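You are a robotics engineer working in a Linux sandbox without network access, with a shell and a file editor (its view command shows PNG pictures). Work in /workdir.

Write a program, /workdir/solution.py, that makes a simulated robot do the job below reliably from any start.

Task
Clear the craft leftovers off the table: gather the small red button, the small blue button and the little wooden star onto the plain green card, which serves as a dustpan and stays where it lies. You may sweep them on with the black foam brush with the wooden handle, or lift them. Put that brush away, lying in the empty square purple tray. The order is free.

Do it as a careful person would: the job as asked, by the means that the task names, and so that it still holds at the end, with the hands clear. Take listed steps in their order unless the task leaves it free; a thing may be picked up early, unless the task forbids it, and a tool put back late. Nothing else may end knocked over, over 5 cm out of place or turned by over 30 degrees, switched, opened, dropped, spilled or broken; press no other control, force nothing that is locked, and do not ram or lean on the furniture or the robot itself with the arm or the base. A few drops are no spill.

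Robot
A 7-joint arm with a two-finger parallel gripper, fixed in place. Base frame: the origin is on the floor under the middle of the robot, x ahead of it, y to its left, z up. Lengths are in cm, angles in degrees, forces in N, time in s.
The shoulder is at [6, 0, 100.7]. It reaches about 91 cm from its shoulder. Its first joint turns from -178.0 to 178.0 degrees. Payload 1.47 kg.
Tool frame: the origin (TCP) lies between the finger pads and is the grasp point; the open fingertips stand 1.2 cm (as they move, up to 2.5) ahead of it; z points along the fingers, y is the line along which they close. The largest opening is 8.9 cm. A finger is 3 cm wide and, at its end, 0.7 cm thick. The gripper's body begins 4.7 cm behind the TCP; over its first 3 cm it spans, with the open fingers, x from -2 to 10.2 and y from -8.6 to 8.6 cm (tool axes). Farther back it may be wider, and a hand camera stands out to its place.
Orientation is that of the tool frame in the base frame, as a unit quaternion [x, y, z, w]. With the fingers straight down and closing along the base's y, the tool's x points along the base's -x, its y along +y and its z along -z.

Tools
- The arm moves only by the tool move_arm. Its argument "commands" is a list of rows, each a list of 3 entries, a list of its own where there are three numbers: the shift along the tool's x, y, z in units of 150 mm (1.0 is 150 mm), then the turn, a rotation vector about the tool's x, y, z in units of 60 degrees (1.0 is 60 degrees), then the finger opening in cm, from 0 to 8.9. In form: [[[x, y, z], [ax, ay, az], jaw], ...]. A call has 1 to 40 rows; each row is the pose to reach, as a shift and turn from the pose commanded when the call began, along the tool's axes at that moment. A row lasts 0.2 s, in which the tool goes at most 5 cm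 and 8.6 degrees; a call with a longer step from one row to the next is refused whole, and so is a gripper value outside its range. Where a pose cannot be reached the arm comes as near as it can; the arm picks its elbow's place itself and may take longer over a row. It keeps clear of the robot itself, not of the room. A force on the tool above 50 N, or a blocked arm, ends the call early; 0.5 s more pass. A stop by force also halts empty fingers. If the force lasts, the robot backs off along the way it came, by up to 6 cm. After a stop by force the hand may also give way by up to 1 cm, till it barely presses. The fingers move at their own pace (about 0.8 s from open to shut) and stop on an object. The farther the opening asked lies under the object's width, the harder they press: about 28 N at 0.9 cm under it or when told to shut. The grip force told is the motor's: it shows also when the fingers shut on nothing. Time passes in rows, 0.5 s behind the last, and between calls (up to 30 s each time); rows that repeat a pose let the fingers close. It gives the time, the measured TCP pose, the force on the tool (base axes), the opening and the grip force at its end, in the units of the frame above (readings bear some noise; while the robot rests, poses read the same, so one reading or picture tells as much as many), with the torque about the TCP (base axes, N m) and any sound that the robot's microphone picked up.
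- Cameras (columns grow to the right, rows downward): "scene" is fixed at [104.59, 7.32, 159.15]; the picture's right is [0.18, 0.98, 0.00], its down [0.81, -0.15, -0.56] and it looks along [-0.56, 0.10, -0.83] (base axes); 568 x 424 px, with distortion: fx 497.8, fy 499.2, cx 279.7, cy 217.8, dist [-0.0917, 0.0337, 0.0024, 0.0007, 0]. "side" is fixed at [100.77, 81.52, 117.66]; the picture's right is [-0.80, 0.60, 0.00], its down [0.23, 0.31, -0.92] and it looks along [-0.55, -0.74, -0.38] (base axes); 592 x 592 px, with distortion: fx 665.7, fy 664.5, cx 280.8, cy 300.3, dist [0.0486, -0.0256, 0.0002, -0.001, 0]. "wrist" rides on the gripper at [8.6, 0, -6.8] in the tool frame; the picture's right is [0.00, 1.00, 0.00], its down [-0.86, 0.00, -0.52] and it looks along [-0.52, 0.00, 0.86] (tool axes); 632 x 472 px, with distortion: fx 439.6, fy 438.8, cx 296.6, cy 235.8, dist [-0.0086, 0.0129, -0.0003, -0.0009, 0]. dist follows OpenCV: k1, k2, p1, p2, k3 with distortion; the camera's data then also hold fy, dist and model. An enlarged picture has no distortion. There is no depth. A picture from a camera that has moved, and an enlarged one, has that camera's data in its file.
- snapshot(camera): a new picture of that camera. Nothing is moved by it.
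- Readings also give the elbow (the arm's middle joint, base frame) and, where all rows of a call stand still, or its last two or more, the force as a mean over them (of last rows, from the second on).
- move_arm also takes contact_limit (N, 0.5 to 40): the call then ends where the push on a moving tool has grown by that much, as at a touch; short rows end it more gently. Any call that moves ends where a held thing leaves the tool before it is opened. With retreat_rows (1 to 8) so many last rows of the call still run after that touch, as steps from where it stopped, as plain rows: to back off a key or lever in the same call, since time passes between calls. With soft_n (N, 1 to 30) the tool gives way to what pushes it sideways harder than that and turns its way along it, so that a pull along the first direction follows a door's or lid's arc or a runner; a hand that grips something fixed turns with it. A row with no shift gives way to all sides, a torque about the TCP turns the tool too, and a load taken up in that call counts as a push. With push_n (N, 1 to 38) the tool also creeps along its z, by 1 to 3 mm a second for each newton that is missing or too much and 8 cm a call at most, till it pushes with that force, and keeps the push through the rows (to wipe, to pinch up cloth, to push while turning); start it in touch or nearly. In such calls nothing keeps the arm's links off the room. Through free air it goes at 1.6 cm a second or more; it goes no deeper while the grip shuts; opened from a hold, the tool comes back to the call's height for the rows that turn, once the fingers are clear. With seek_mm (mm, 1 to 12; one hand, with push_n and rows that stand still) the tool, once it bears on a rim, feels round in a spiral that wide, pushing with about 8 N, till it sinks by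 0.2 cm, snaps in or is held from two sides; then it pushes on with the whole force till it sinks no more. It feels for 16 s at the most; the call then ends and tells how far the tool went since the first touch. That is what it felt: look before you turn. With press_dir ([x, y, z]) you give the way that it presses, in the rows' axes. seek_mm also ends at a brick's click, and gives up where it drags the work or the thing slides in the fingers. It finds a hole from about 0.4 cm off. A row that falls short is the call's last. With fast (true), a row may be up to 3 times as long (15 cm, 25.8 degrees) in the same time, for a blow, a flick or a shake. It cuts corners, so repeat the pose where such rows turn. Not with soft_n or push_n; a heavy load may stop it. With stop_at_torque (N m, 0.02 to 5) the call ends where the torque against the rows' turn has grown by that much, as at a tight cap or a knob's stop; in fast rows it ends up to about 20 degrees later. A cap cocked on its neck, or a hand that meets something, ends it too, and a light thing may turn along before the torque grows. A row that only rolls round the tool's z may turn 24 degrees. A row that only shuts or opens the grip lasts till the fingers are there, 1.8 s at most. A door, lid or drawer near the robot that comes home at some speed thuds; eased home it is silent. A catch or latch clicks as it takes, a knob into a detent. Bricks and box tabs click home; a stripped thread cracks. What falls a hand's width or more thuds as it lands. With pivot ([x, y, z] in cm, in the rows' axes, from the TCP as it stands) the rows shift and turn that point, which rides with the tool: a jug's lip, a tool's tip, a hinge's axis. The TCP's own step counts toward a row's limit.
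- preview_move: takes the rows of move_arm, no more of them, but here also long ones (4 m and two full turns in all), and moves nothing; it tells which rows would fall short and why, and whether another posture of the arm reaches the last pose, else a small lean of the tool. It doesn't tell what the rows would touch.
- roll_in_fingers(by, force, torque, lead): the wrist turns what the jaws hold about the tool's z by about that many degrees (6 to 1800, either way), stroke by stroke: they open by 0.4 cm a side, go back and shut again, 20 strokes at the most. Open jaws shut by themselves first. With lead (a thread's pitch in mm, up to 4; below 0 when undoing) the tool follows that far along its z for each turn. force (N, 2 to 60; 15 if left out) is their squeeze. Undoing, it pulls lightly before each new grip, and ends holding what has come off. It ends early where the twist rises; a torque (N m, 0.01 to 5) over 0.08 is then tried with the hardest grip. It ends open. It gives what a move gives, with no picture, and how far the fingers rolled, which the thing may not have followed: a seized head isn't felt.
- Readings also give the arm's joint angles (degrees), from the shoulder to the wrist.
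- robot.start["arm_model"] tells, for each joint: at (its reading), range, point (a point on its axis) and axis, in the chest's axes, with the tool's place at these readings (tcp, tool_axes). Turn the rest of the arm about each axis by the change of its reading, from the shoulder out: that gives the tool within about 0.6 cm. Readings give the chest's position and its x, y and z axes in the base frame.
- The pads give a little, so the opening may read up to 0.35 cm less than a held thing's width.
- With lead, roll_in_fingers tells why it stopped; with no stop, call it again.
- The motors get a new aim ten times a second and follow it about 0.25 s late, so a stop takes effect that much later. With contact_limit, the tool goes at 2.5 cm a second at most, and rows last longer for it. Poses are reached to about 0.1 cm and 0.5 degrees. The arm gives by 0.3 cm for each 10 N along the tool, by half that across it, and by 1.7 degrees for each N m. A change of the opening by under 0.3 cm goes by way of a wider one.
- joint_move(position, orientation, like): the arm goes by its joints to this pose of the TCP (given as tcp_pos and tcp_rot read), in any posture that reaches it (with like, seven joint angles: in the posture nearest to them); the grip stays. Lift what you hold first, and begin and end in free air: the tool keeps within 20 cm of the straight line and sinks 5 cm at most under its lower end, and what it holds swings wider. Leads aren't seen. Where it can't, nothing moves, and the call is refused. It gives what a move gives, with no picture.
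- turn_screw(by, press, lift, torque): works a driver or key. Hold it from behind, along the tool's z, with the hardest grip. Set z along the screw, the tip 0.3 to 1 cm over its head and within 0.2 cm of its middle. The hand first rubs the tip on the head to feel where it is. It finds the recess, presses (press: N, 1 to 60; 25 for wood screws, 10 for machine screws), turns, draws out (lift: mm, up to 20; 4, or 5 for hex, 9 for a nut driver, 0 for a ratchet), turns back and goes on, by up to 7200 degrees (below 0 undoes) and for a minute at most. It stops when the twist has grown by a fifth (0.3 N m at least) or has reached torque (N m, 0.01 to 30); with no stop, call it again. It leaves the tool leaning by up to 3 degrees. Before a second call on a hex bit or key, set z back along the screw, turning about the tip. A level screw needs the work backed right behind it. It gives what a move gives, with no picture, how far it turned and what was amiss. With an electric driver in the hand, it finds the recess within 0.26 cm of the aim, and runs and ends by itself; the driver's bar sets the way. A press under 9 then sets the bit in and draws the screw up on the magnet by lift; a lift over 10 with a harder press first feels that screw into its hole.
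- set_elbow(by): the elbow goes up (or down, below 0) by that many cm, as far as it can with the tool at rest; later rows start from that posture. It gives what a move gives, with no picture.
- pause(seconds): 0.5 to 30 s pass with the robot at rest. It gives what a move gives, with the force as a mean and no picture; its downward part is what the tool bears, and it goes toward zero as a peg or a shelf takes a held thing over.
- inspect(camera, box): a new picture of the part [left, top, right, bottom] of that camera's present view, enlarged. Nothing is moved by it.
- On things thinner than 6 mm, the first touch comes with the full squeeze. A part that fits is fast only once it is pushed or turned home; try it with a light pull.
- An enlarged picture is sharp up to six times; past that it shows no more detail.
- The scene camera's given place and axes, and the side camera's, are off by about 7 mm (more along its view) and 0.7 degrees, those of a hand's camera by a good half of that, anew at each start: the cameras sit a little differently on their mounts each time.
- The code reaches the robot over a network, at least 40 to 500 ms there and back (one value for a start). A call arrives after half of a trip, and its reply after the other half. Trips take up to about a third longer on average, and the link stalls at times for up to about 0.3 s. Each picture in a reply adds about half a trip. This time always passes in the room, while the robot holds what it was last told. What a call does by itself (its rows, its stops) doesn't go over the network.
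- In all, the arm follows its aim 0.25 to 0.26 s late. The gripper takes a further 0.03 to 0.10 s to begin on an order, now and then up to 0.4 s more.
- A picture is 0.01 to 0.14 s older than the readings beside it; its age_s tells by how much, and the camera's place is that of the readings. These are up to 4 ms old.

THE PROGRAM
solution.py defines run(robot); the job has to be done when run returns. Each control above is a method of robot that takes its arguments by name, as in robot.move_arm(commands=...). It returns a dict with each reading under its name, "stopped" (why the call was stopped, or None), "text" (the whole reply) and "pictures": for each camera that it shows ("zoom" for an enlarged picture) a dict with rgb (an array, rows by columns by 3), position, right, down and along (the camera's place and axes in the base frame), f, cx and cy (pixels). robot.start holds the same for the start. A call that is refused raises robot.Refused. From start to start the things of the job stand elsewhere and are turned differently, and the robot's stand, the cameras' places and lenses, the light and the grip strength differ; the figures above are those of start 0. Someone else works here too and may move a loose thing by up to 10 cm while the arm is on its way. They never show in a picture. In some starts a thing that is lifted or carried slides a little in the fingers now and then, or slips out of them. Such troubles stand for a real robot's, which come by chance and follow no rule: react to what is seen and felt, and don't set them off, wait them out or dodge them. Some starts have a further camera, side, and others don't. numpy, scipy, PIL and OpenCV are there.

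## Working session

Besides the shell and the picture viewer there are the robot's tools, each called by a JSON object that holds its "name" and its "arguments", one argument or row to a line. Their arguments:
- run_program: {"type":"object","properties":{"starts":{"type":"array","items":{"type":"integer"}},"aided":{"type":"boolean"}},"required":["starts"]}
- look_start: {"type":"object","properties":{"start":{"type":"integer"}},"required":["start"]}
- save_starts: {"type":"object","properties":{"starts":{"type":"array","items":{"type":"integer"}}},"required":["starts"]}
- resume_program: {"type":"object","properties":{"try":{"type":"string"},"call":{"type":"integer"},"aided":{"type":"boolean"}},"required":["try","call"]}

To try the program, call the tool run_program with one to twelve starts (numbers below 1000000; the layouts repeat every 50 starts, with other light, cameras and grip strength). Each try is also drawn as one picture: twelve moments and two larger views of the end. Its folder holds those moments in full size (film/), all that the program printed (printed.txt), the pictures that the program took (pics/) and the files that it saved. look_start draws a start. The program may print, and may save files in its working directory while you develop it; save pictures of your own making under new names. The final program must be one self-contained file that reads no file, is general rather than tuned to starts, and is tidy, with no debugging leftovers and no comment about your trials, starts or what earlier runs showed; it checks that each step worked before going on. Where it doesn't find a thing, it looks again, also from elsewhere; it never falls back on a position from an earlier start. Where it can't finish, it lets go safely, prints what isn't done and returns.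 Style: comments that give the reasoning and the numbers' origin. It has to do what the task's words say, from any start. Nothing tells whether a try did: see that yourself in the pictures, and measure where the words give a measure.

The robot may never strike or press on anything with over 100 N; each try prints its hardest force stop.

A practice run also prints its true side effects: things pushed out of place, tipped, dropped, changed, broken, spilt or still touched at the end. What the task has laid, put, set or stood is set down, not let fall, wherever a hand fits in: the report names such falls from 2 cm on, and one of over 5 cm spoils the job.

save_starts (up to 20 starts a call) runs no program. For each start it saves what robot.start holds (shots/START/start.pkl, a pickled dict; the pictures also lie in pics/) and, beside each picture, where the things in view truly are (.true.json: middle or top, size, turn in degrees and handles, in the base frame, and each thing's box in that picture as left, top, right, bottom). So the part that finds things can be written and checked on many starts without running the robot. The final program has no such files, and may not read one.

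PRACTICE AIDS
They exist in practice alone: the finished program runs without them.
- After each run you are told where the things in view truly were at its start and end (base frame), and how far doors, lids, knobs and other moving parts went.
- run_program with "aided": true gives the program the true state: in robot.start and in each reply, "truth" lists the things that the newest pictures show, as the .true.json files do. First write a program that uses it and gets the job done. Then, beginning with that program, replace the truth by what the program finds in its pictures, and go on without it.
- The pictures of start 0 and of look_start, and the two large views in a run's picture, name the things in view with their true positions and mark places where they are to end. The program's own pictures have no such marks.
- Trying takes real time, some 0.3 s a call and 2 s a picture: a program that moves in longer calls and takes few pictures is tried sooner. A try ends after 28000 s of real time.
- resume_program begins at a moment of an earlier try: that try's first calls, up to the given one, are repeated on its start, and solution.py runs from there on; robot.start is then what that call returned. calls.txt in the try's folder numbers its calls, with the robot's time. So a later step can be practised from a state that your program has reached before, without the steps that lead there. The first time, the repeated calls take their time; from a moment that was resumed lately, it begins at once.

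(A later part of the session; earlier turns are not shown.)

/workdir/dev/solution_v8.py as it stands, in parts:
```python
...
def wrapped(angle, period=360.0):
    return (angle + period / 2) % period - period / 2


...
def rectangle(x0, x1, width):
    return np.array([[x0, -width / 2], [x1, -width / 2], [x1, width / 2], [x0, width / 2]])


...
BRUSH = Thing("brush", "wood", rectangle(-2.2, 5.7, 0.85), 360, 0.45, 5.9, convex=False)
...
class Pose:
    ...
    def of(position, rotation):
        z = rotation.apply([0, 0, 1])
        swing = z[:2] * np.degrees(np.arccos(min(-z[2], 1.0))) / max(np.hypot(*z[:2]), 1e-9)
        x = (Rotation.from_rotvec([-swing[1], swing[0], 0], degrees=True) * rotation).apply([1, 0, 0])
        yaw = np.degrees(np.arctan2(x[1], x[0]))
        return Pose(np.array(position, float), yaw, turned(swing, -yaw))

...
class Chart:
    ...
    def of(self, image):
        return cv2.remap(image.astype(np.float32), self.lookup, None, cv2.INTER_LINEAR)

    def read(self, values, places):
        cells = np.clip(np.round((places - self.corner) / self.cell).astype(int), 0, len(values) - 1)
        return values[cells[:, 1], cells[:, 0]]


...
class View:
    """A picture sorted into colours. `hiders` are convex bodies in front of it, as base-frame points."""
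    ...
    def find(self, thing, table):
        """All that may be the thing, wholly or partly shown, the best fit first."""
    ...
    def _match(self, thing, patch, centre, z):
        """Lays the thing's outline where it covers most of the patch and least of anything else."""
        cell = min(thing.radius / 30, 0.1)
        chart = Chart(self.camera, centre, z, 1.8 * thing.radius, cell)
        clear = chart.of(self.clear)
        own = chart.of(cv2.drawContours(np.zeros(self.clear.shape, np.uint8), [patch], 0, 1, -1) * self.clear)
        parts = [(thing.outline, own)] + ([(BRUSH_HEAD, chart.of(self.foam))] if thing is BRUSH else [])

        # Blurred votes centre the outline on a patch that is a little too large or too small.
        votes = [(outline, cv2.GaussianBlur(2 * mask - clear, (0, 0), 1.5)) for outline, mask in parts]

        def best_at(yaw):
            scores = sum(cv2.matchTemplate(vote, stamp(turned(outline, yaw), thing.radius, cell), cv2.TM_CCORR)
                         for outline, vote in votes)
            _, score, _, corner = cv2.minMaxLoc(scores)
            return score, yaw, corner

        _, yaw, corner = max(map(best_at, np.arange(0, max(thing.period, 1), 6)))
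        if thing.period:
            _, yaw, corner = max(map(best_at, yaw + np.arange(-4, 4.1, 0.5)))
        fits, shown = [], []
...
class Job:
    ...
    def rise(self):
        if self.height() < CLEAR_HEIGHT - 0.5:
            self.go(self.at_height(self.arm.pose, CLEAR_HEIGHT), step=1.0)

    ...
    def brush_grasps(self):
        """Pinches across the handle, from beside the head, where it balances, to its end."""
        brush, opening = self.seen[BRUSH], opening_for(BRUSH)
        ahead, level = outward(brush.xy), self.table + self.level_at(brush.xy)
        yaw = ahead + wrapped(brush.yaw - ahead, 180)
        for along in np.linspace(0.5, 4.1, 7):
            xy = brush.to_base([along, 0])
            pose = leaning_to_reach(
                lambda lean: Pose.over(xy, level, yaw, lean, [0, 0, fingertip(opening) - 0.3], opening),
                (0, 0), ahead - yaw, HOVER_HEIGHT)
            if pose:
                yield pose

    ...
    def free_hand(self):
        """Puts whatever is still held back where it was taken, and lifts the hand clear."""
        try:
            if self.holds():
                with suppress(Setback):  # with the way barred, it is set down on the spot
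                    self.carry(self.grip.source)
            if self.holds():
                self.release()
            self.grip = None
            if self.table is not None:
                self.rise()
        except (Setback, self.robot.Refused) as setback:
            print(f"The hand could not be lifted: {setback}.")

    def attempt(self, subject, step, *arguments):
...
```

View /workdir/runs/026_start101/film.png

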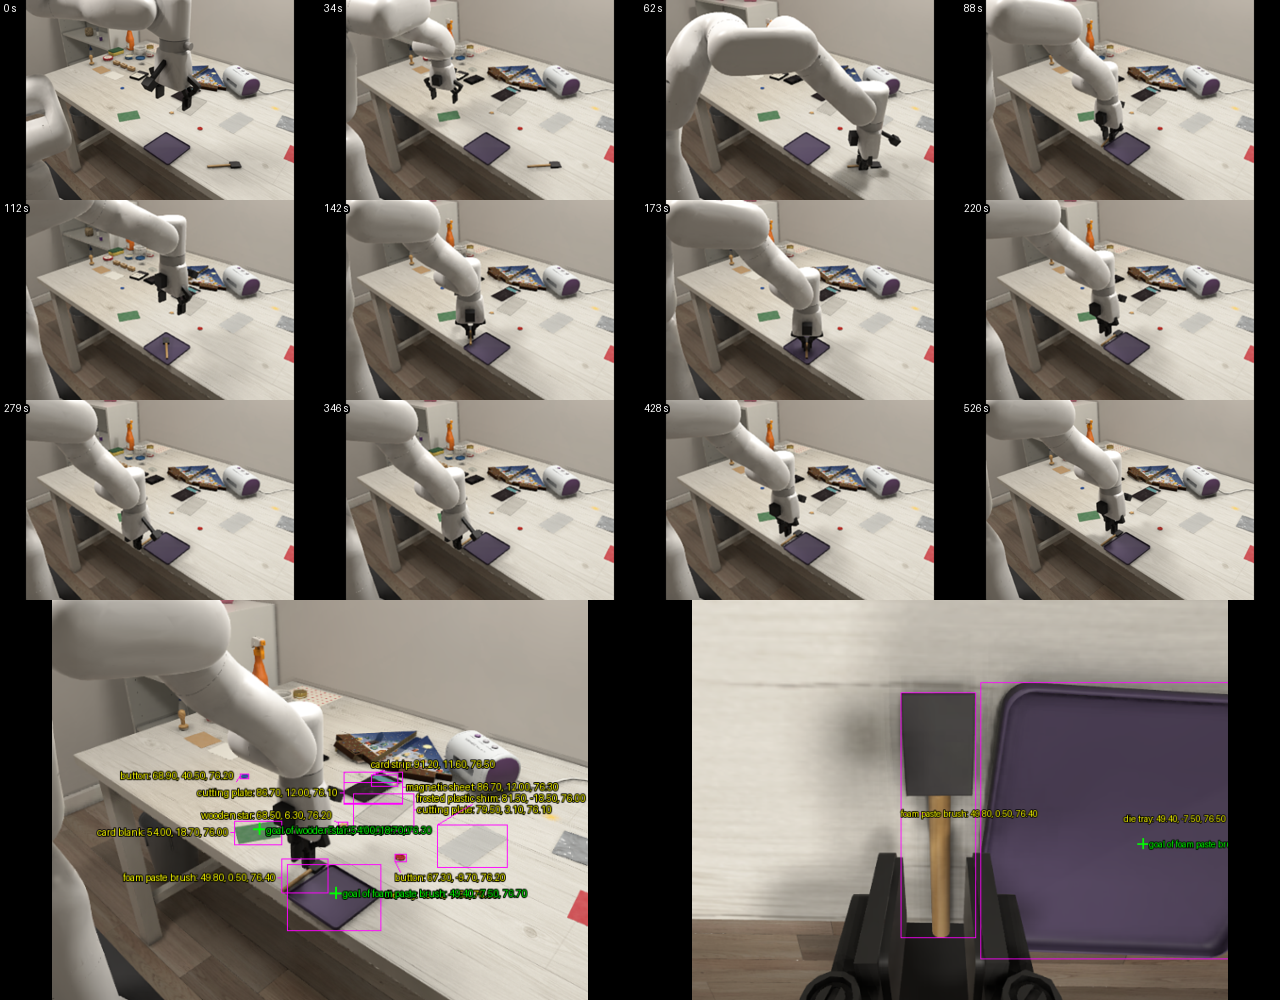

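```bash
cd /workdir && python3 - <<'EOF'
s = open('dev/solution_v8.py').read()
def rep(a, b, n=1):
    global s
    assert s.count(a) == n, (s.count(a), a)
    s = s.replace(a, b)
rep('''        votes = [(outline, cv2.GaussianBlur(2 * mask - clear, (0, 0), 1.5)) for outline, mask in parts]
''', '''        votes = [(outline, cv2.GaussianBlur(2 * mask - clear, (0, 0), 1.5)) for outline, mask in parts]
        if thing is BRUSH:  # unlike the dark beyond the table's edge, the head has ground on both sides
            votes += [(rectangle(-5.2, -2.2, 1.0) + [0, side], chart.of(self.ground)) for side in (-2, 2)]
''')
rep('''        """Pinches across the handle, from beside the head, where it balances, to its end."""''',
    '''        """Pinches across the handle, from beside the head, where it balances, to the handle's middle."""''')
rep("np.linspace(0.5, 4.1, 7)", "(0.5, 1.0, 1.5, 2.0)")
rep('''            if self.table is not None:
                self.rise()
''', '''            if self.table is not None:
                with suppress(Setback):  # a slipping thing that only now lets go ends the call early
                    self.rise()
                self.rise()
''')
open('dev/solution_v9.py', 'w').write(s)
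EOF
cat runs/026_start101/pics/$(ls runs/026_start101/pics | grep wrist.json | tail -1) | head -c 700; echo; cat dev/logsheet.py | head -30; nproc
```

```text
{"position": [58.63, 0.75, 85.54], "right": [0.0251, -0.9997, -0.0026], "down": [-0.8576, -0.0229, 0.5138], "along": [-0.5137, -0.0107, -0.8579], "f": 439.6, "cx": 296.6, "cy": 235.8, "fy": 438.8, "dist": [-0.0086, 0.0129, -0.0003, -0.0009, 0], "model": "radial", "age_s": 0.022}
import pickle,sys,cv2,numpy as np
def tile(ims,out,cols=5,w=380):
    h=int(w*0.75); o=[]
    for t,im in ims:
        c=np.zeros((h,w,3),np.uint8); f=min(w/im.shape[1],h/im.shape[0]); im=cv2.resize(im,None,fx=f,fy=f,interpolation=cv2.INTER_AREA)[:h,:w]
        c[:im.shape[0],:im.shape[1]]=im[:,:,::-1]; cv2.putText(c,str(t),(4,16),0,0.5,(0,255,255),1); o.append(c)
    while len(o)%cols: o.append(np.zeros_like(o[0]))
    cv2.imwrite(out,np.vstack([np.hstack(o[i:i+cols]) for i in range(0,len(o),cols)]))
if __name__=='__main__':
    L=pickle.load(open(sys.argv[1],'rb'))
    tile([(f"{i} {l['tag']}",l['pic']['rgb']) for i,l in enumerate(L)],'dev/o.png')
2
```

```bash
cd /workdir && cat > dev/t_flip.py <<'EOF'
import sys,glob,json,cv2,numpy as np,random
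sys.path.insert(0,'dev')
import solution_v8 as A, solution_v9 as B
def load(f):
    p=json.load(open(f[:-4]+'.json')); p={k:(np.array(v) if isinstance(v,list) else v) for k,v in p.items()}
    p['rgb']=cv2.imread(f)[:,:,::-1].copy(); return p
random.seed(0)
fs=sorted(glob.glob('runs/026_start101/pics/*wrist.png'))[-40:]
rest=[f for f in glob.glob('runs/01[1-9]*/pics/*wrist.png')+glob.glob('runs/02[0-5]*/pics/*wrist.png')]
fs+=random.sample(rest,1100)
n=diff=0; ds=[]
for f in fs:
    p=load(f)
    if p['position'][2]<88: continue
    a=A.View(p).find(A.BRUSH,76.0)
    if not a: continue
    b=B.View(p).find(B.BRUSH,76.0)
    n+=1
    if not b: print('lost',f,a[0]); continue
    d=np.linalg.norm(a[0].xy-b[0].xy); t=abs(A.wrapped(a[0].yaw-b[0].yaw))
    if d>0.25 or t>2.1: print(f,a[0].xy.round(2),a[0].yaw,round(a[0].fit,2),round(a[0].shown,2),'->',b[0].xy.round(2),b[0].yaw,round(b[0].fit,2),round(b[0].shown,2))
    else: ds.append((d,t,b[0].fit-a[0].fit))
print(n,np.mean(ds,0),np.max(ds,0),np.min(ds,0))
EOF
time python3 dev/t_flip.py
```

```text
Still running in the background as job /tmp/bash_jobs.1000/a9da63a84171 (pid 2755).
```

```bash
cd /workdir; top -b -n1 | head -12; cat /tmp/bash_jobs.1000/a9da63a84171/stdout | head -30
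```

```text
top - 19:06:53 up  2:20,  0 users,  load average: 1.00, 1.03, 0.98
Tasks: 76 total, 2 running, 74 sleep, 0 d-sleep, 0 stopped, 0 zombie
%Cpu(s): 48.8 us,  2.3 sy,  0.0 ni, 46.5 id,  2.3 wa,  0.0 hi,  0.0 si,  0.0 st 
MiB Mem :   3991.8 total,   3646.1 free,    384.6 used,    170.1 buff/cache     
MiB Swap:      0.0 total,      0.0 free,      0.0 used.   3607.1 avail Mem 

  PID USER      PR  NI    VIRT    RES    SHR S  %CPU  %MEM     TIME+ COMMAND
 2758 agent     20   0  594940 127468  56632 R  98.1   3.1  19:31.17 python3.13
    1 root      10 -10   67304  12864   9904 S   0.0   0.3   1:06.74 process_a+
    2 root      20   0       0      0      0 S   0.0   0.0   0:00.04 kthreadd
    3 root      20   0       0      0      0 S   0.0   0.0   0:00.00 pool_work+
    4 root       0 -20       0      0      0 I   0.0   0.0   0:00.00 kworker/R+
```

```bash
cd /workdir && kill -- -$(cat /tmp/bash_jobs.1000/a9da63a84171/pid); cat > dev/t_time.py <<'EOF'
import sys,glob,json,cv2,numpy as np,time
sys.path.insert(0,'dev')
import solution_v8 as A, solution_v9 as B
def load(f):
    p=json.load(open(f[:-4]+'.json')); p={k:(np.array(v) if isinstance(v,list) else v) for k,v in p.items()}
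    p['rgb']=cv2.imread(f)[:,:,::-1].copy(); return p
for f in sorted(glob.glob('runs/026_start101/pics/*wrist.png'))[-6:]+sorted(glob.glob('runs/026_start101/pics/*wrist.png'))[1:4]:
    p=load(f)
    for M in (A,B):
        t=time.time(); v=M.View(p); t1=time.time(); r=v.find(M.BRUSH,76.0)
        print(f[-14:],round(t1-t,2),round(time.time()-t1,2),[(s.xy.round(2),s.yaw,round(s.fit,2)) for s in r], flush=True)
EOF
timeout 300 python3 dev/t_time.py
```

```text
/338_wrist.png 0.07 1.07 [(array([45.42,  0.73]), 1.5, 0.87)]
/338_wrist.png 0.06 2.08 [(array([49.32,  0.83]), 181.5, 0.86)]
/341_wrist.png 0.06 1.0 [(array([49.12,  0.81]), 182.0, 0.82)]
/341_wrist.png 0.05 1.97 [(array([49.12,  0.81]), 182.0, 0.82)]
/344_wrist.png 0.05 7.36 [(array([49.55,  1.15]), 181.5, 0.82)]
/344_wrist.png 0.05 15.54 [(array([49.55,  1.15]), 181.0, 0.8)]
/346_wrist.png 0.05 2.03 [(array([45.62,  0.77]), 1.5, 0.88)]
/346_wrist.png 0.05 4.16 [(array([49.42,  0.87]), 182.0, 0.89)]
/348_wrist.png 0.06 0.99 [(array([45.43,  0.76]), 1.5, 0.87)]
/348_wrist.png 0.05 2.36 [(array([49.33,  0.86]), 181.5, 0.85)]
/351_wrist.png 0.07 1.43 [(array([49.1 ,  0.87]), 182.5, 0.8)]
/351_wrist.png 0.08 2.27 [(array([49.1 ,  0.87]), 182.5, 0.8)]
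/003_wrist.png 0.06 2.42 [(array([ 55.37, -27.03]), 136.0, 0.87)]
/003_wrist.png 0.05 4.61 [(array([ 55.27, -26.93]), 137.0, 0.84)]
/006_wrist.png 0.07 1.09 [(array([ 55.19, -26.97]), 136.0, 0.88)]
/006_wrist.png 0.05 2.04 [(array([ 55.19, -26.97]), 136.0, 0.88)]
/008_wrist.png 0.08 0.0 []
/008_wrist.png 0.07 0.0 []
```

```bash
cd /workdir && wc dev/solution_v9.py && sed -n 1,420p dev/solution_v9.py
```

```text
 1087  6687 55439 dev/solution_v9.py
"""Lift two buttons and a star onto the green card, and lay the foam brush in the purple tray.

The wrist camera surveys the table, the fingers feel its height, and the camera's mount is
measured on the card. Then each thing is looked at closely, pinched with the fingertips at the
table, carried low and set down by touch. Things can be moved by someone or slip, so every place
is looked at right before it is used, and every result afterwards.

Lengths are in cm, angles in degrees, forces in N; places are in the base frame.
"""
from contextlib import suppress
from dataclasses import dataclass, replace
from itertools import combinations

import cv2
import numpy as np
from scipy.optimize import least_squares
from scipy.spatial.transform import Rotation


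np.set_printoptions(precision=2, suppress=True, linewidth=200)  # DBG
def dbg(*a):  # DBG
    import re  # DBG
    open("dbg.txt", "a").write(re.sub(r"np.float64|array|Sighting|Pose|position=", "", re.sub(r"(\.\d\d)\d+", r"\1", " ".join(map(str, a)))) + "\n")  # DBG


class Setback(Exception):
    """A step did not work. The hand is freed and the thing gets another turn."""


def unit(angle):
    return np.array([np.cos(np.radians(angle)), np.sin(np.radians(angle))])


def turned(points, angle):
    c, s = unit(angle)
    return np.asarray(points, float) @ np.array([[c, s], [-s, c]])


def wrapped(angle, period=360.0):
    return (angle + period / 2) % period - period / 2


def grid(*axes):
    """All combinations of the values given for each coordinate, one point a row."""
    return np.stack(np.meshgrid(*axes, indexing="ij"), -1).reshape(-1, len(axes)).astype(float)


# ------------------------------------------------------------------------------------ the things

def rectangle(x0, x1, width):
    return np.array([[x0, -width / 2], [x1, -width / 2], [x1, width / 2], [x0, width / 2]])


@dataclass(frozen=True, eq=False)
class Thing:
    name: str
    colour: str
    outline: np.ndarray  # of the part in that colour, seen from above
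    period: float        # the outline repeats after this turn (0: round)
    level: float         # height of the outline that a camera sees, above the table
    radius: float        # of the circle round the whole thing
    convex: bool = True


# Sizes are the things' own. A flat body's silhouette is centred on its half height.
DISC = np.array([1.1 * unit(a) for a in range(0, 360, 10)])
POINTS = np.array([(0.55 if k % 2 else 1.25) * unit(36 * k) for k in range(10)])
RED = Thing("red button", "red", DISC, 0, 0.2, 1.1)
BLUE = Thing("blue button", "blue", DISC, 0, 0.2, 1.1)
STAR = Thing("star", "wood", POINTS, 72, 0.2, 1.25, convex=False)
CARD = Thing("card", "green", rectangle(-4.6, 4.6, 6.6), 180, 0.0, 5.7)
TRAY = Thing("tray", "purple", rectangle(-6.25, 6.25, 12.5), 90, 0.5, 8.9)
BRUSH = Thing("brush", "wood", rectangle(-2.2, 5.7, 0.85), 360, 0.45, 5.9, convex=False)
BRUSH_HEAD = rectangle(-5.7, -2.2, 2.4)
PIECES = (RED, BLUE, STAR)
TRAY_FLOOR = 0.35  # above the table
TRAY_RIM = 1.0     # above the table
TRAY_WALL = 0.35   # thickness


def footprint(thing):
    return np.vstack([BRUSH.outline, BRUSH_HEAD]) if thing is BRUSH else thing.outline


@dataclass(frozen=True)
class Sighting:
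    xy: np.ndarray
    yaw: float
    fit: float    # overlap of outline and colour patch, over their union; 0 for a mere guess
    shown: float  # share of the outline that the picture shows

    def to_base(self, points):
        return self.xy + turned(points, self.yaw)

    def margin(self, thing, points):
        """How far each point lies inside this rectangular thing (below 0: outside)."""
        return (thing.outline.max(0) - np.abs(turned(points - self.xy, -self.yaw))).min(-1)


# -------------------------------------------------------------------------------------- the hand

SHOULDER = np.array([6.0, 0.0, 100.7])
# From the arm model: the TCP lies 24.7 ahead of the sixth joint's level and 7.6 beside that
# joint, and the two long links span 64.9 at most. Some bend is kept so that the arm stays exact.
HAND_LENGTH, WRIST_OFFSET, ARM_SPAN = 24.7, 7.6, 63.3
MAX_LEAN = 42    # brings the fingertips 85 from the shoulder's axis
MAX_TWIST = 100  # hand yaw off the outward direction; the last joint ends at 175
CAMERA_IN_TOOL = np.array([8.6, 0.0, -6.8])
FINGER_WIDTH, FINGER_THICKNESS, WIDE_OPEN = 3.0, 0.7, 8.9


def fingertip(gap):
    """How far the tips stand ahead of the TCP: they swing on 5.5 cm links, 1.24 to 2.54."""
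    return np.sqrt(5.5 ** 2 - (gap / 2 - 0.9) ** 2) - 2.96


def finger_ends(gap, shut_to=None):
    """Tool-frame points that cover the fingers' end faces, and their way in to `shut_to`."""
    across = np.linspace((shut_to or gap) / 2, gap / 2 + FINGER_THICKNESS, 4)
    return grid(np.linspace(-FINGER_WIDTH / 2, FINGER_WIDTH / 2, 7), [*across, *-across], [fingertip(gap)])


def outward(xy):
    """The direction from the shoulder to a place."""
    return np.degrees(np.arctan2(xy[1] - SHOULDER[1], xy[0] - SHOULDER[0]))


@dataclass(frozen=True)
class Pose:
    """A tool pose with the fingers about downward.

    `yaw` is the direction of the camera's side of the hand. `lean` swings the fingers from the
    vertical, towards the camera's side and to its left; it turns along with the yaw, so a change
    of yaw alone keeps a held thing level.
    """
    position: np.ndarray
    yaw: float
    lean: np.ndarray

    @property
    def rotation(self):
        return (Rotation.from_euler("z", self.yaw, degrees=True)
                * Rotation.from_rotvec([self.lean[1], -self.lean[0], 0], degrees=True)
                * Rotation.from_euler("x", np.pi))

    @staticmethod
    def of(position, rotation):
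        z = rotation.apply([0, 0, 1])
        swing = z[:2] * np.degrees(np.arccos(min(-z[2], 1.0))) / max(np.hypot(*z[:2]), 1e-9)
        x = (Rotation.from_rotvec([-swing[1], swing[0], 0], degrees=True) * rotation).apply([1, 0, 0])
        yaw = np.degrees(np.arctan2(x[1], x[0]))
        return Pose(np.array(position, float), yaw, turned(swing, -yaw))

    @staticmethod
    def over(xy, z, yaw, lean, point, gap):
        """The tool-frame `point` above `xy`, and the lowest finger corner at the height `z`."""
        pose = Pose(np.zeros(3), yaw, np.array(lean, float))
        return pose.shifted([*(xy - pose.to_base(point)[:2]), z - pose.lowest(gap)])

    def to_base(self, points):
        return self.position + self.rotation.apply(points)

    def to_tool(self, points):
        return self.rotation.inv().apply(points - self.position)

    def lowest(self, gap):
        return self.to_base(finger_ends(gap))[:, 2].min()

    def shifted(self, by):
        return replace(self, position=self.position + by)

    def towards(self, goal, share):
        return Pose(*(a + share * (b - a) for a, b in
                      ((self.position, goal.position), (self.yaw, goal.yaw), (self.lean, goal.lean))))

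    def in_reach(self):
        z = self.rotation.apply([0, 0, 1])
        wrist = self.position - HAND_LENGTH * z - SHOULDER
        along = wrist @ z
        return np.hypot(along, np.linalg.norm(wrist - along * z) - WRIST_OFFSET) <= ARM_SPAN


def leaning_to_reach(pose_for, lean, direction, headroom=0.0):
    """`pose_for(lean)` with the least further lean that reaches it and `headroom` above, or None."""
    for more in range(MAX_LEAN + 1):
        pose = pose_for(np.asarray(lean, float) + more * unit(direction))
        if np.linalg.norm(pose.lean) > MAX_LEAN:
            break
        if pose.in_reach() and pose.shifted([0, 0, headroom]).in_reach():
            return pose
    return None


class Arm:
    """Moves to absolute poses. Rows count from the commanded pose, so that is kept track of."""

    def __init__(self, robot):
        self.robot = robot
        self.reading = robot.start
        self.pose = self.measured
        self.jaw = WIDE_OPEN

    @property
    def measured(self):
        return Pose.of(self.reading["tcp_pos"], Rotation.from_quat(self.reading["tcp_rot"]))

    @property
    def gap(self):
        return self.reading["finger_gap"]

    def unfold(self, goal):
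        """Goes to `goal`, elbow up and camera outward.

        There the last joint is in the middle of its range, and leaning out lifts the camera.
        """
        try:
            self.reading = self.robot.joint_move(
                position=goal.position.tolist(), orientation=goal.rotation.as_quat().tolist(),
                like=[float(outward(goal.position)), 0, 0, 110, 0, 45, 0])
            self.pose = goal
        except self.robot.Refused:
            # Turn by rows instead, the way round that unwinds the last joint.
            unwound = outward(self.pose.position) - self.reading["joint angles"][6]
            self.pose = replace(self.pose, yaw=unwound + wrapped(self.pose.yaw - unwound))
            self.move(goal)

    def move(self, goal, jaw=None, step=4.0, rest=0, contact_limit=None):
        """Goes straight to `goal`, `step` cm a row, then rests some rows. Tells why it stopped."""
        self.jaw = self.jaw if jaw is None else jaw
        start = self.pose
        turn = abs(goal.yaw - start.yaw) + np.linalg.norm(goal.lean - start.lean)
        # A row may turn 8.6 degrees; 20 rows a call stay under half a turn.
        count = int(np.ceil(max(np.linalg.norm(goal.position - start.position) / step, turn / 7.5, 1)))
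        path = [start.towards(goal, (k + 1) / count) for k in range(count)] + [goal] * rest
        per_call = 20 if turn > 150 else 40
        options = {"contact_limit": contact_limit} if contact_limit else {}
        for first in range(0, len(path), per_call):
            part, back = path[first:first + per_call], self.pose.rotation.inv()
            rows = [[(back.apply(p.position - self.pose.position) / 15).tolist(),
                     ((back * p.rotation).as_rotvec(degrees=True) / 60).tolist(), float(self.jaw)] for p in part]
            self.reading = self.robot.move_arm(commands=rows, **options)
            self.pose = part[-1]
            if self.reading["stopped"]:
                break
        self._follow_reading(start, goal)
        return self.reading["stopped"]

    def _follow_reading(self, start, goal):
        measured = self.measured

        def off(pose):  # a degree counts as 0.3 cm, the way the fingertips go round the wrist
            return (np.linalg.norm(pose.position - measured.position)
                    + 0.3 * np.degrees((pose.rotation.inv() * measured.rotation).magnitude()))

        if self.reading["stopped"]:  # the commanded pose stays on the path, where the tool got to
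            self.pose = min((start.towards(goal, s) for s in np.linspace(0, 1, 201)), key=off)
        # Poses are reached with a scatter of 0.1 cm: follow the readings slowly, unless far off.
        self.pose = self.pose.towards(measured, 0.15 if off(self.pose) < 0.8 else 1.0)


# ---------------------------------------------------------------------------------------- seeing

# A colour is a direction in the plane (log R/G, log B/G) once the table is balanced to white,
# which shadows leave alone. Name: hue, tolerance, least saturation (about half the thing's own).
COLOURS = {"red": (0, 25, 0.25), "blue": (128, 26, 0.25), "green": (-146, 35, 0.2),
           "purple": (68, 32, 0.14), "wood": (-60, 24, 0.17)}
FARTHEST = 86  # from the shoulder's axis; what lies beyond is no thing of the job


class Camera:
    """A picture's geometry. `mount` corrects it: a shift and a rotation vector in its own axes."""

    def __init__(self, picture, mount=np.zeros(6)):
        axes = np.column_stack([picture["right"], picture["down"], picture["along"]])
        self.position = picture["position"] + axes @ mount[:3]
        self.axes = axes @ Rotation.from_rotvec(mount[3:], degrees=True).as_matrix()
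        self.focal = np.array([picture["f"], picture.get("fy", picture["f"])])
        self.centre = np.array([picture["cx"], picture["cy"]])
        self.dist = np.array(picture.get("dist", np.zeros(5)), float)

    def pixels(self, points):
        local = (points - self.position) @ self.axes
        # Far outside the picture the lens polynomial would fold back into it.
        x, y = np.clip(local[..., :2] / np.maximum(local[..., 2:], 0.1), -1.2, 1.2).T
        k1, k2, p1, p2, k3 = self.dist
        r2 = x * x + y * y
        radial = 1 + r2 * (k1 + r2 * (k2 + r2 * k3))
        bent = np.array([x * radial + 2 * p1 * x * y + p2 * (r2 + 2 * x * x),
                         y * radial + 2 * p2 * x * y + p1 * (r2 + 2 * y * y)])
        return bent.T * self.focal + self.centre

    def on_plane(self, pixels, z):
        bent = (np.asarray(pixels, float).reshape(-1, 1, 2) - self.centre) / self.focal
        straight = cv2.undistortPoints(bent, np.eye(3), self.dist).reshape(-1, 2)
        rays = np.column_stack([straight, np.ones(len(straight))]) @ self.axes.T
        return self.position[:2] + rays[:, :2] * (z - self.position[2]) / np.minimum(rays[:, 2:], -1e-3)


class Chart:
    """A square of a level plane in cells, rows along y and columns along x, filled from a picture."""

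    def __init__(self, camera, centre, z, half, cell):
        count = int(np.ceil(half / cell))
        self.cell, self.corner = cell, np.asarray(centre) - count * cell
        x, y = np.meshgrid(*(c + cell * np.arange(2 * count + 1) for c in self.corner))
        self.places = np.dstack([x, y])
        self.lookup = camera.pixels(np.dstack([x, y, np.full_like(x, z)])).astype(np.float32, order="C")

    def of(self, image):
        return cv2.remap(image.astype(np.float32), self.lookup, None, cv2.INTER_LINEAR)

    def read(self, values, places):
        cells = np.clip(np.round((places - self.corner) / self.cell).astype(int), 0, len(values) - 1)
        return values[cells[:, 1], cells[:, 0]]


def stamp(outline, radius, cell):
    """How much of each cell in a square the outline covers; its origin is in the middle cell."""
    size, fine = 2 * int(np.ceil(radius / cell)) + 1, 4
    image = np.zeros((size * fine,) * 2, np.uint8)
    corners = (outline / cell + size / 2) * fine - 0.5
    cv2.fillPoly(image, [np.round(corners * 16).astype(np.int32)], 255, shift=4)
    return cv2.resize(image, (size, size), interpolation=cv2.INTER_AREA).astype(np.float32) / 255


class View:
    """A picture sorted into colours. `hiders` are convex bodies in front of it, as base-frame points."""

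    def __init__(self, picture, mount=np.zeros(6), hiders=()):
        self.picture = picture
        self.camera = Camera(picture, mount)
        rgb = cv2.GaussianBlur(picture["rgb"].astype(np.float32), (0, 0), 0.8)
        hidden = np.zeros(rgb.shape[:2], np.uint8)
        for body in hiders:
            cv2.fillConvexPoly(hidden, cv2.convexHull(self.camera.pixels(body).astype(np.int32)), 1)
        self.clear = hidden == 0
        # The whitewashed table is the brightest large thing in any view.
        grey = rgb.mean(2)
        low, high = np.percentile(grey, [75, 95])
        balanced = rgb / np.maximum(np.median(rgb[(grey >= low) & (grey <= high)], axis=0), 1)
        self.light = balanced.mean(2)
        logs = np.log(balanced + 0.03)  # the offset keeps grain in black from making colours
        red, blue = logs[..., 0] - logs[..., 1], logs[..., 2] - logs[..., 1]
        hue, saturation = np.degrees(np.arctan2(blue, red)), np.hypot(red, blue)
        self.masks = {name: self.clear & (np.abs(wrapped(hue - centre)) < spread) & (saturation > least)
                      for name, (centre, spread, least) in COLOURS.items()}
        # Lit as the table is, wood has 0.7 of its brightness, the floor and the foam 0.4.
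        self.shaded_wood = self.masks["wood"] & (saturation > 0.27)
        self.masks["wood"] &= (self.light > 0.5) | (self.shaded_wood & (self.light > 0.3))
        self.foam = self.clear & (saturation < 0.14) & (self.light < 0.5)
        bare_table = self.clear & (saturation < 0.14) & (self.light > 0.5)
        self.ground = bare_table | self.masks["green"] | self.masks["purple"]

    def patches(self, thing):
        """The connected areas of the thing's colour, as pixel outlines; small gaps are bridged."""
        mask = cv2.morphologyEx(self.masks[thing.colour].astype(np.uint8), cv2.MORPH_CLOSE, np.ones((3, 3)))
        if thing.radius > 2:
            mask = cv2.morphologyEx(mask, cv2.MORPH_OPEN, np.ones((3, 3)))
        outlines = cv2.findContours(mask, cv2.RETR_EXTERNAL, cv2.CHAIN_APPROX_NONE)[0]
        # The hull takes in glare and whatever lies on the thing.
        return [cv2.convexHull(o) if thing.convex else o for o in outlines if len(o) >= 16]

    def find(self, thing, table):
        """All that may be the thing, wholly or partly shown, the best fit first."""
        z, found = table + thing.level, []
        for patch in self.patches(thing):
            outline = self.camera.on_plane(patch, z).astype(np.float32)
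            share = cv2.contourArea(outline) / cv2.contourArea(thing.outline.astype(np.float32))
            centre, radius = cv2.minEnclosingCircle(outline)
            if (0.25 < share < 2.2 and radius < 1.4 * thing.radius
                    and np.linalg.norm(centre - SHOULDER[:2]) < FARTHEST):
                sighting = self._match(thing, patch, np.array(centre), z)
                if sighting.fit > 0.5:
                    found.append(sighting)
        return sorted(found, key=lambda s: -s.fit * min(s.shown + 0.2, 1))

    def agreement(self, thing, sighting, table):
        """How well the ground in view has the thing's colour where the sighting says, and only there."""
        chart = Chart(self.camera, sighting.xy, table + thing.level, 1.8 * thing.radius, 0.1)
        painted = cv2.fillPoly(np.zeros(self.clear.shape, np.uint8), self.patches(thing), 1)
        ground, coloured = chart.of(self.ground) > 0.5, chart.of(painted) > 0.5
        expected = sighting.margin(thing, chart.places) > 0
        return (ground & coloured & expected).sum() / max((ground & (coloured | expected)).sum(), 1)

    def _match(self, thing, patch, centre, z):
        """Lays the thing's outline where it covers most of the patch and least of anything else."""
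        cell = min(thing.radius / 30, 0.1)
        chart = Chart(self.camera, centre, z, 1.8 * thing.radius, cell)
        clear = chart.of(self.clear)
        own = chart.of(cv2.drawContours(np.zeros(self.clear.shape, np.uint8), [patch], 0, 1, -1) * self.clear)
        parts = [(thing.outline, own)] + ([(BRUSH_HEAD, chart.of(self.foam))] if thing is BRUSH else [])

        # Blurred votes centre the outline on a patch that is a little too large or too small.
        votes = [(outline, cv2.GaussianBlur(2 * mask - clear, (0, 0), 1.5)) for outline, mask in parts]
        if thing is BRUSH:  # unlike the dark beyond the table's edge, the head has ground on both sides
            votes += [(rectangle(-5.2, -2.2, 1.0) + [0, side], chart.of(self.ground)) for side in (-2, 2)]

        def best_at(yaw):
            scores = sum(cv2.matchTemplate(vote, stamp(turned(outline, yaw), thing.radius, cell), cv2.TM_CCORR)
                         for outline, vote in votes)
            _, score, _, corner = cv2.minMaxLoc(scores)
            return score, yaw, corner

        _, yaw, corner = max(map(best_at, np.arange(0, max(thing.period, 1), 6)))
        if thing.period:
            _, yaw, corner = max(map(best_at, yaw + np.arange(-4, 4.1, 0.5)))
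        fits, shown = [], []
        for outline, mask in parts:
            inside = stamp(turned(outline, yaw), thing.radius, cell)
            window = np.s_[corner[1]:corner[1] + len(inside), corner[0]:corner[0] + len(inside)]
            both, visible = (inside * mask[window]).sum(), (inside * clear[window]).sum()
            # The foam's grey is shared by shadows and the floor, so what lies round it is no misfit.
            fits.append(both / max(visible + (own.sum() - both if mask is own else 0), 1))
            shown.append(visible / inside.sum())
        return Sighting(chart.corner + cell * (np.array(corner) + len(inside) // 2), float(yaw),
                        float(min(fits)), float(np.mean(shown)))


def table_height(views):
    """The level at which neighbouring views show the same detail in the same places."""
```

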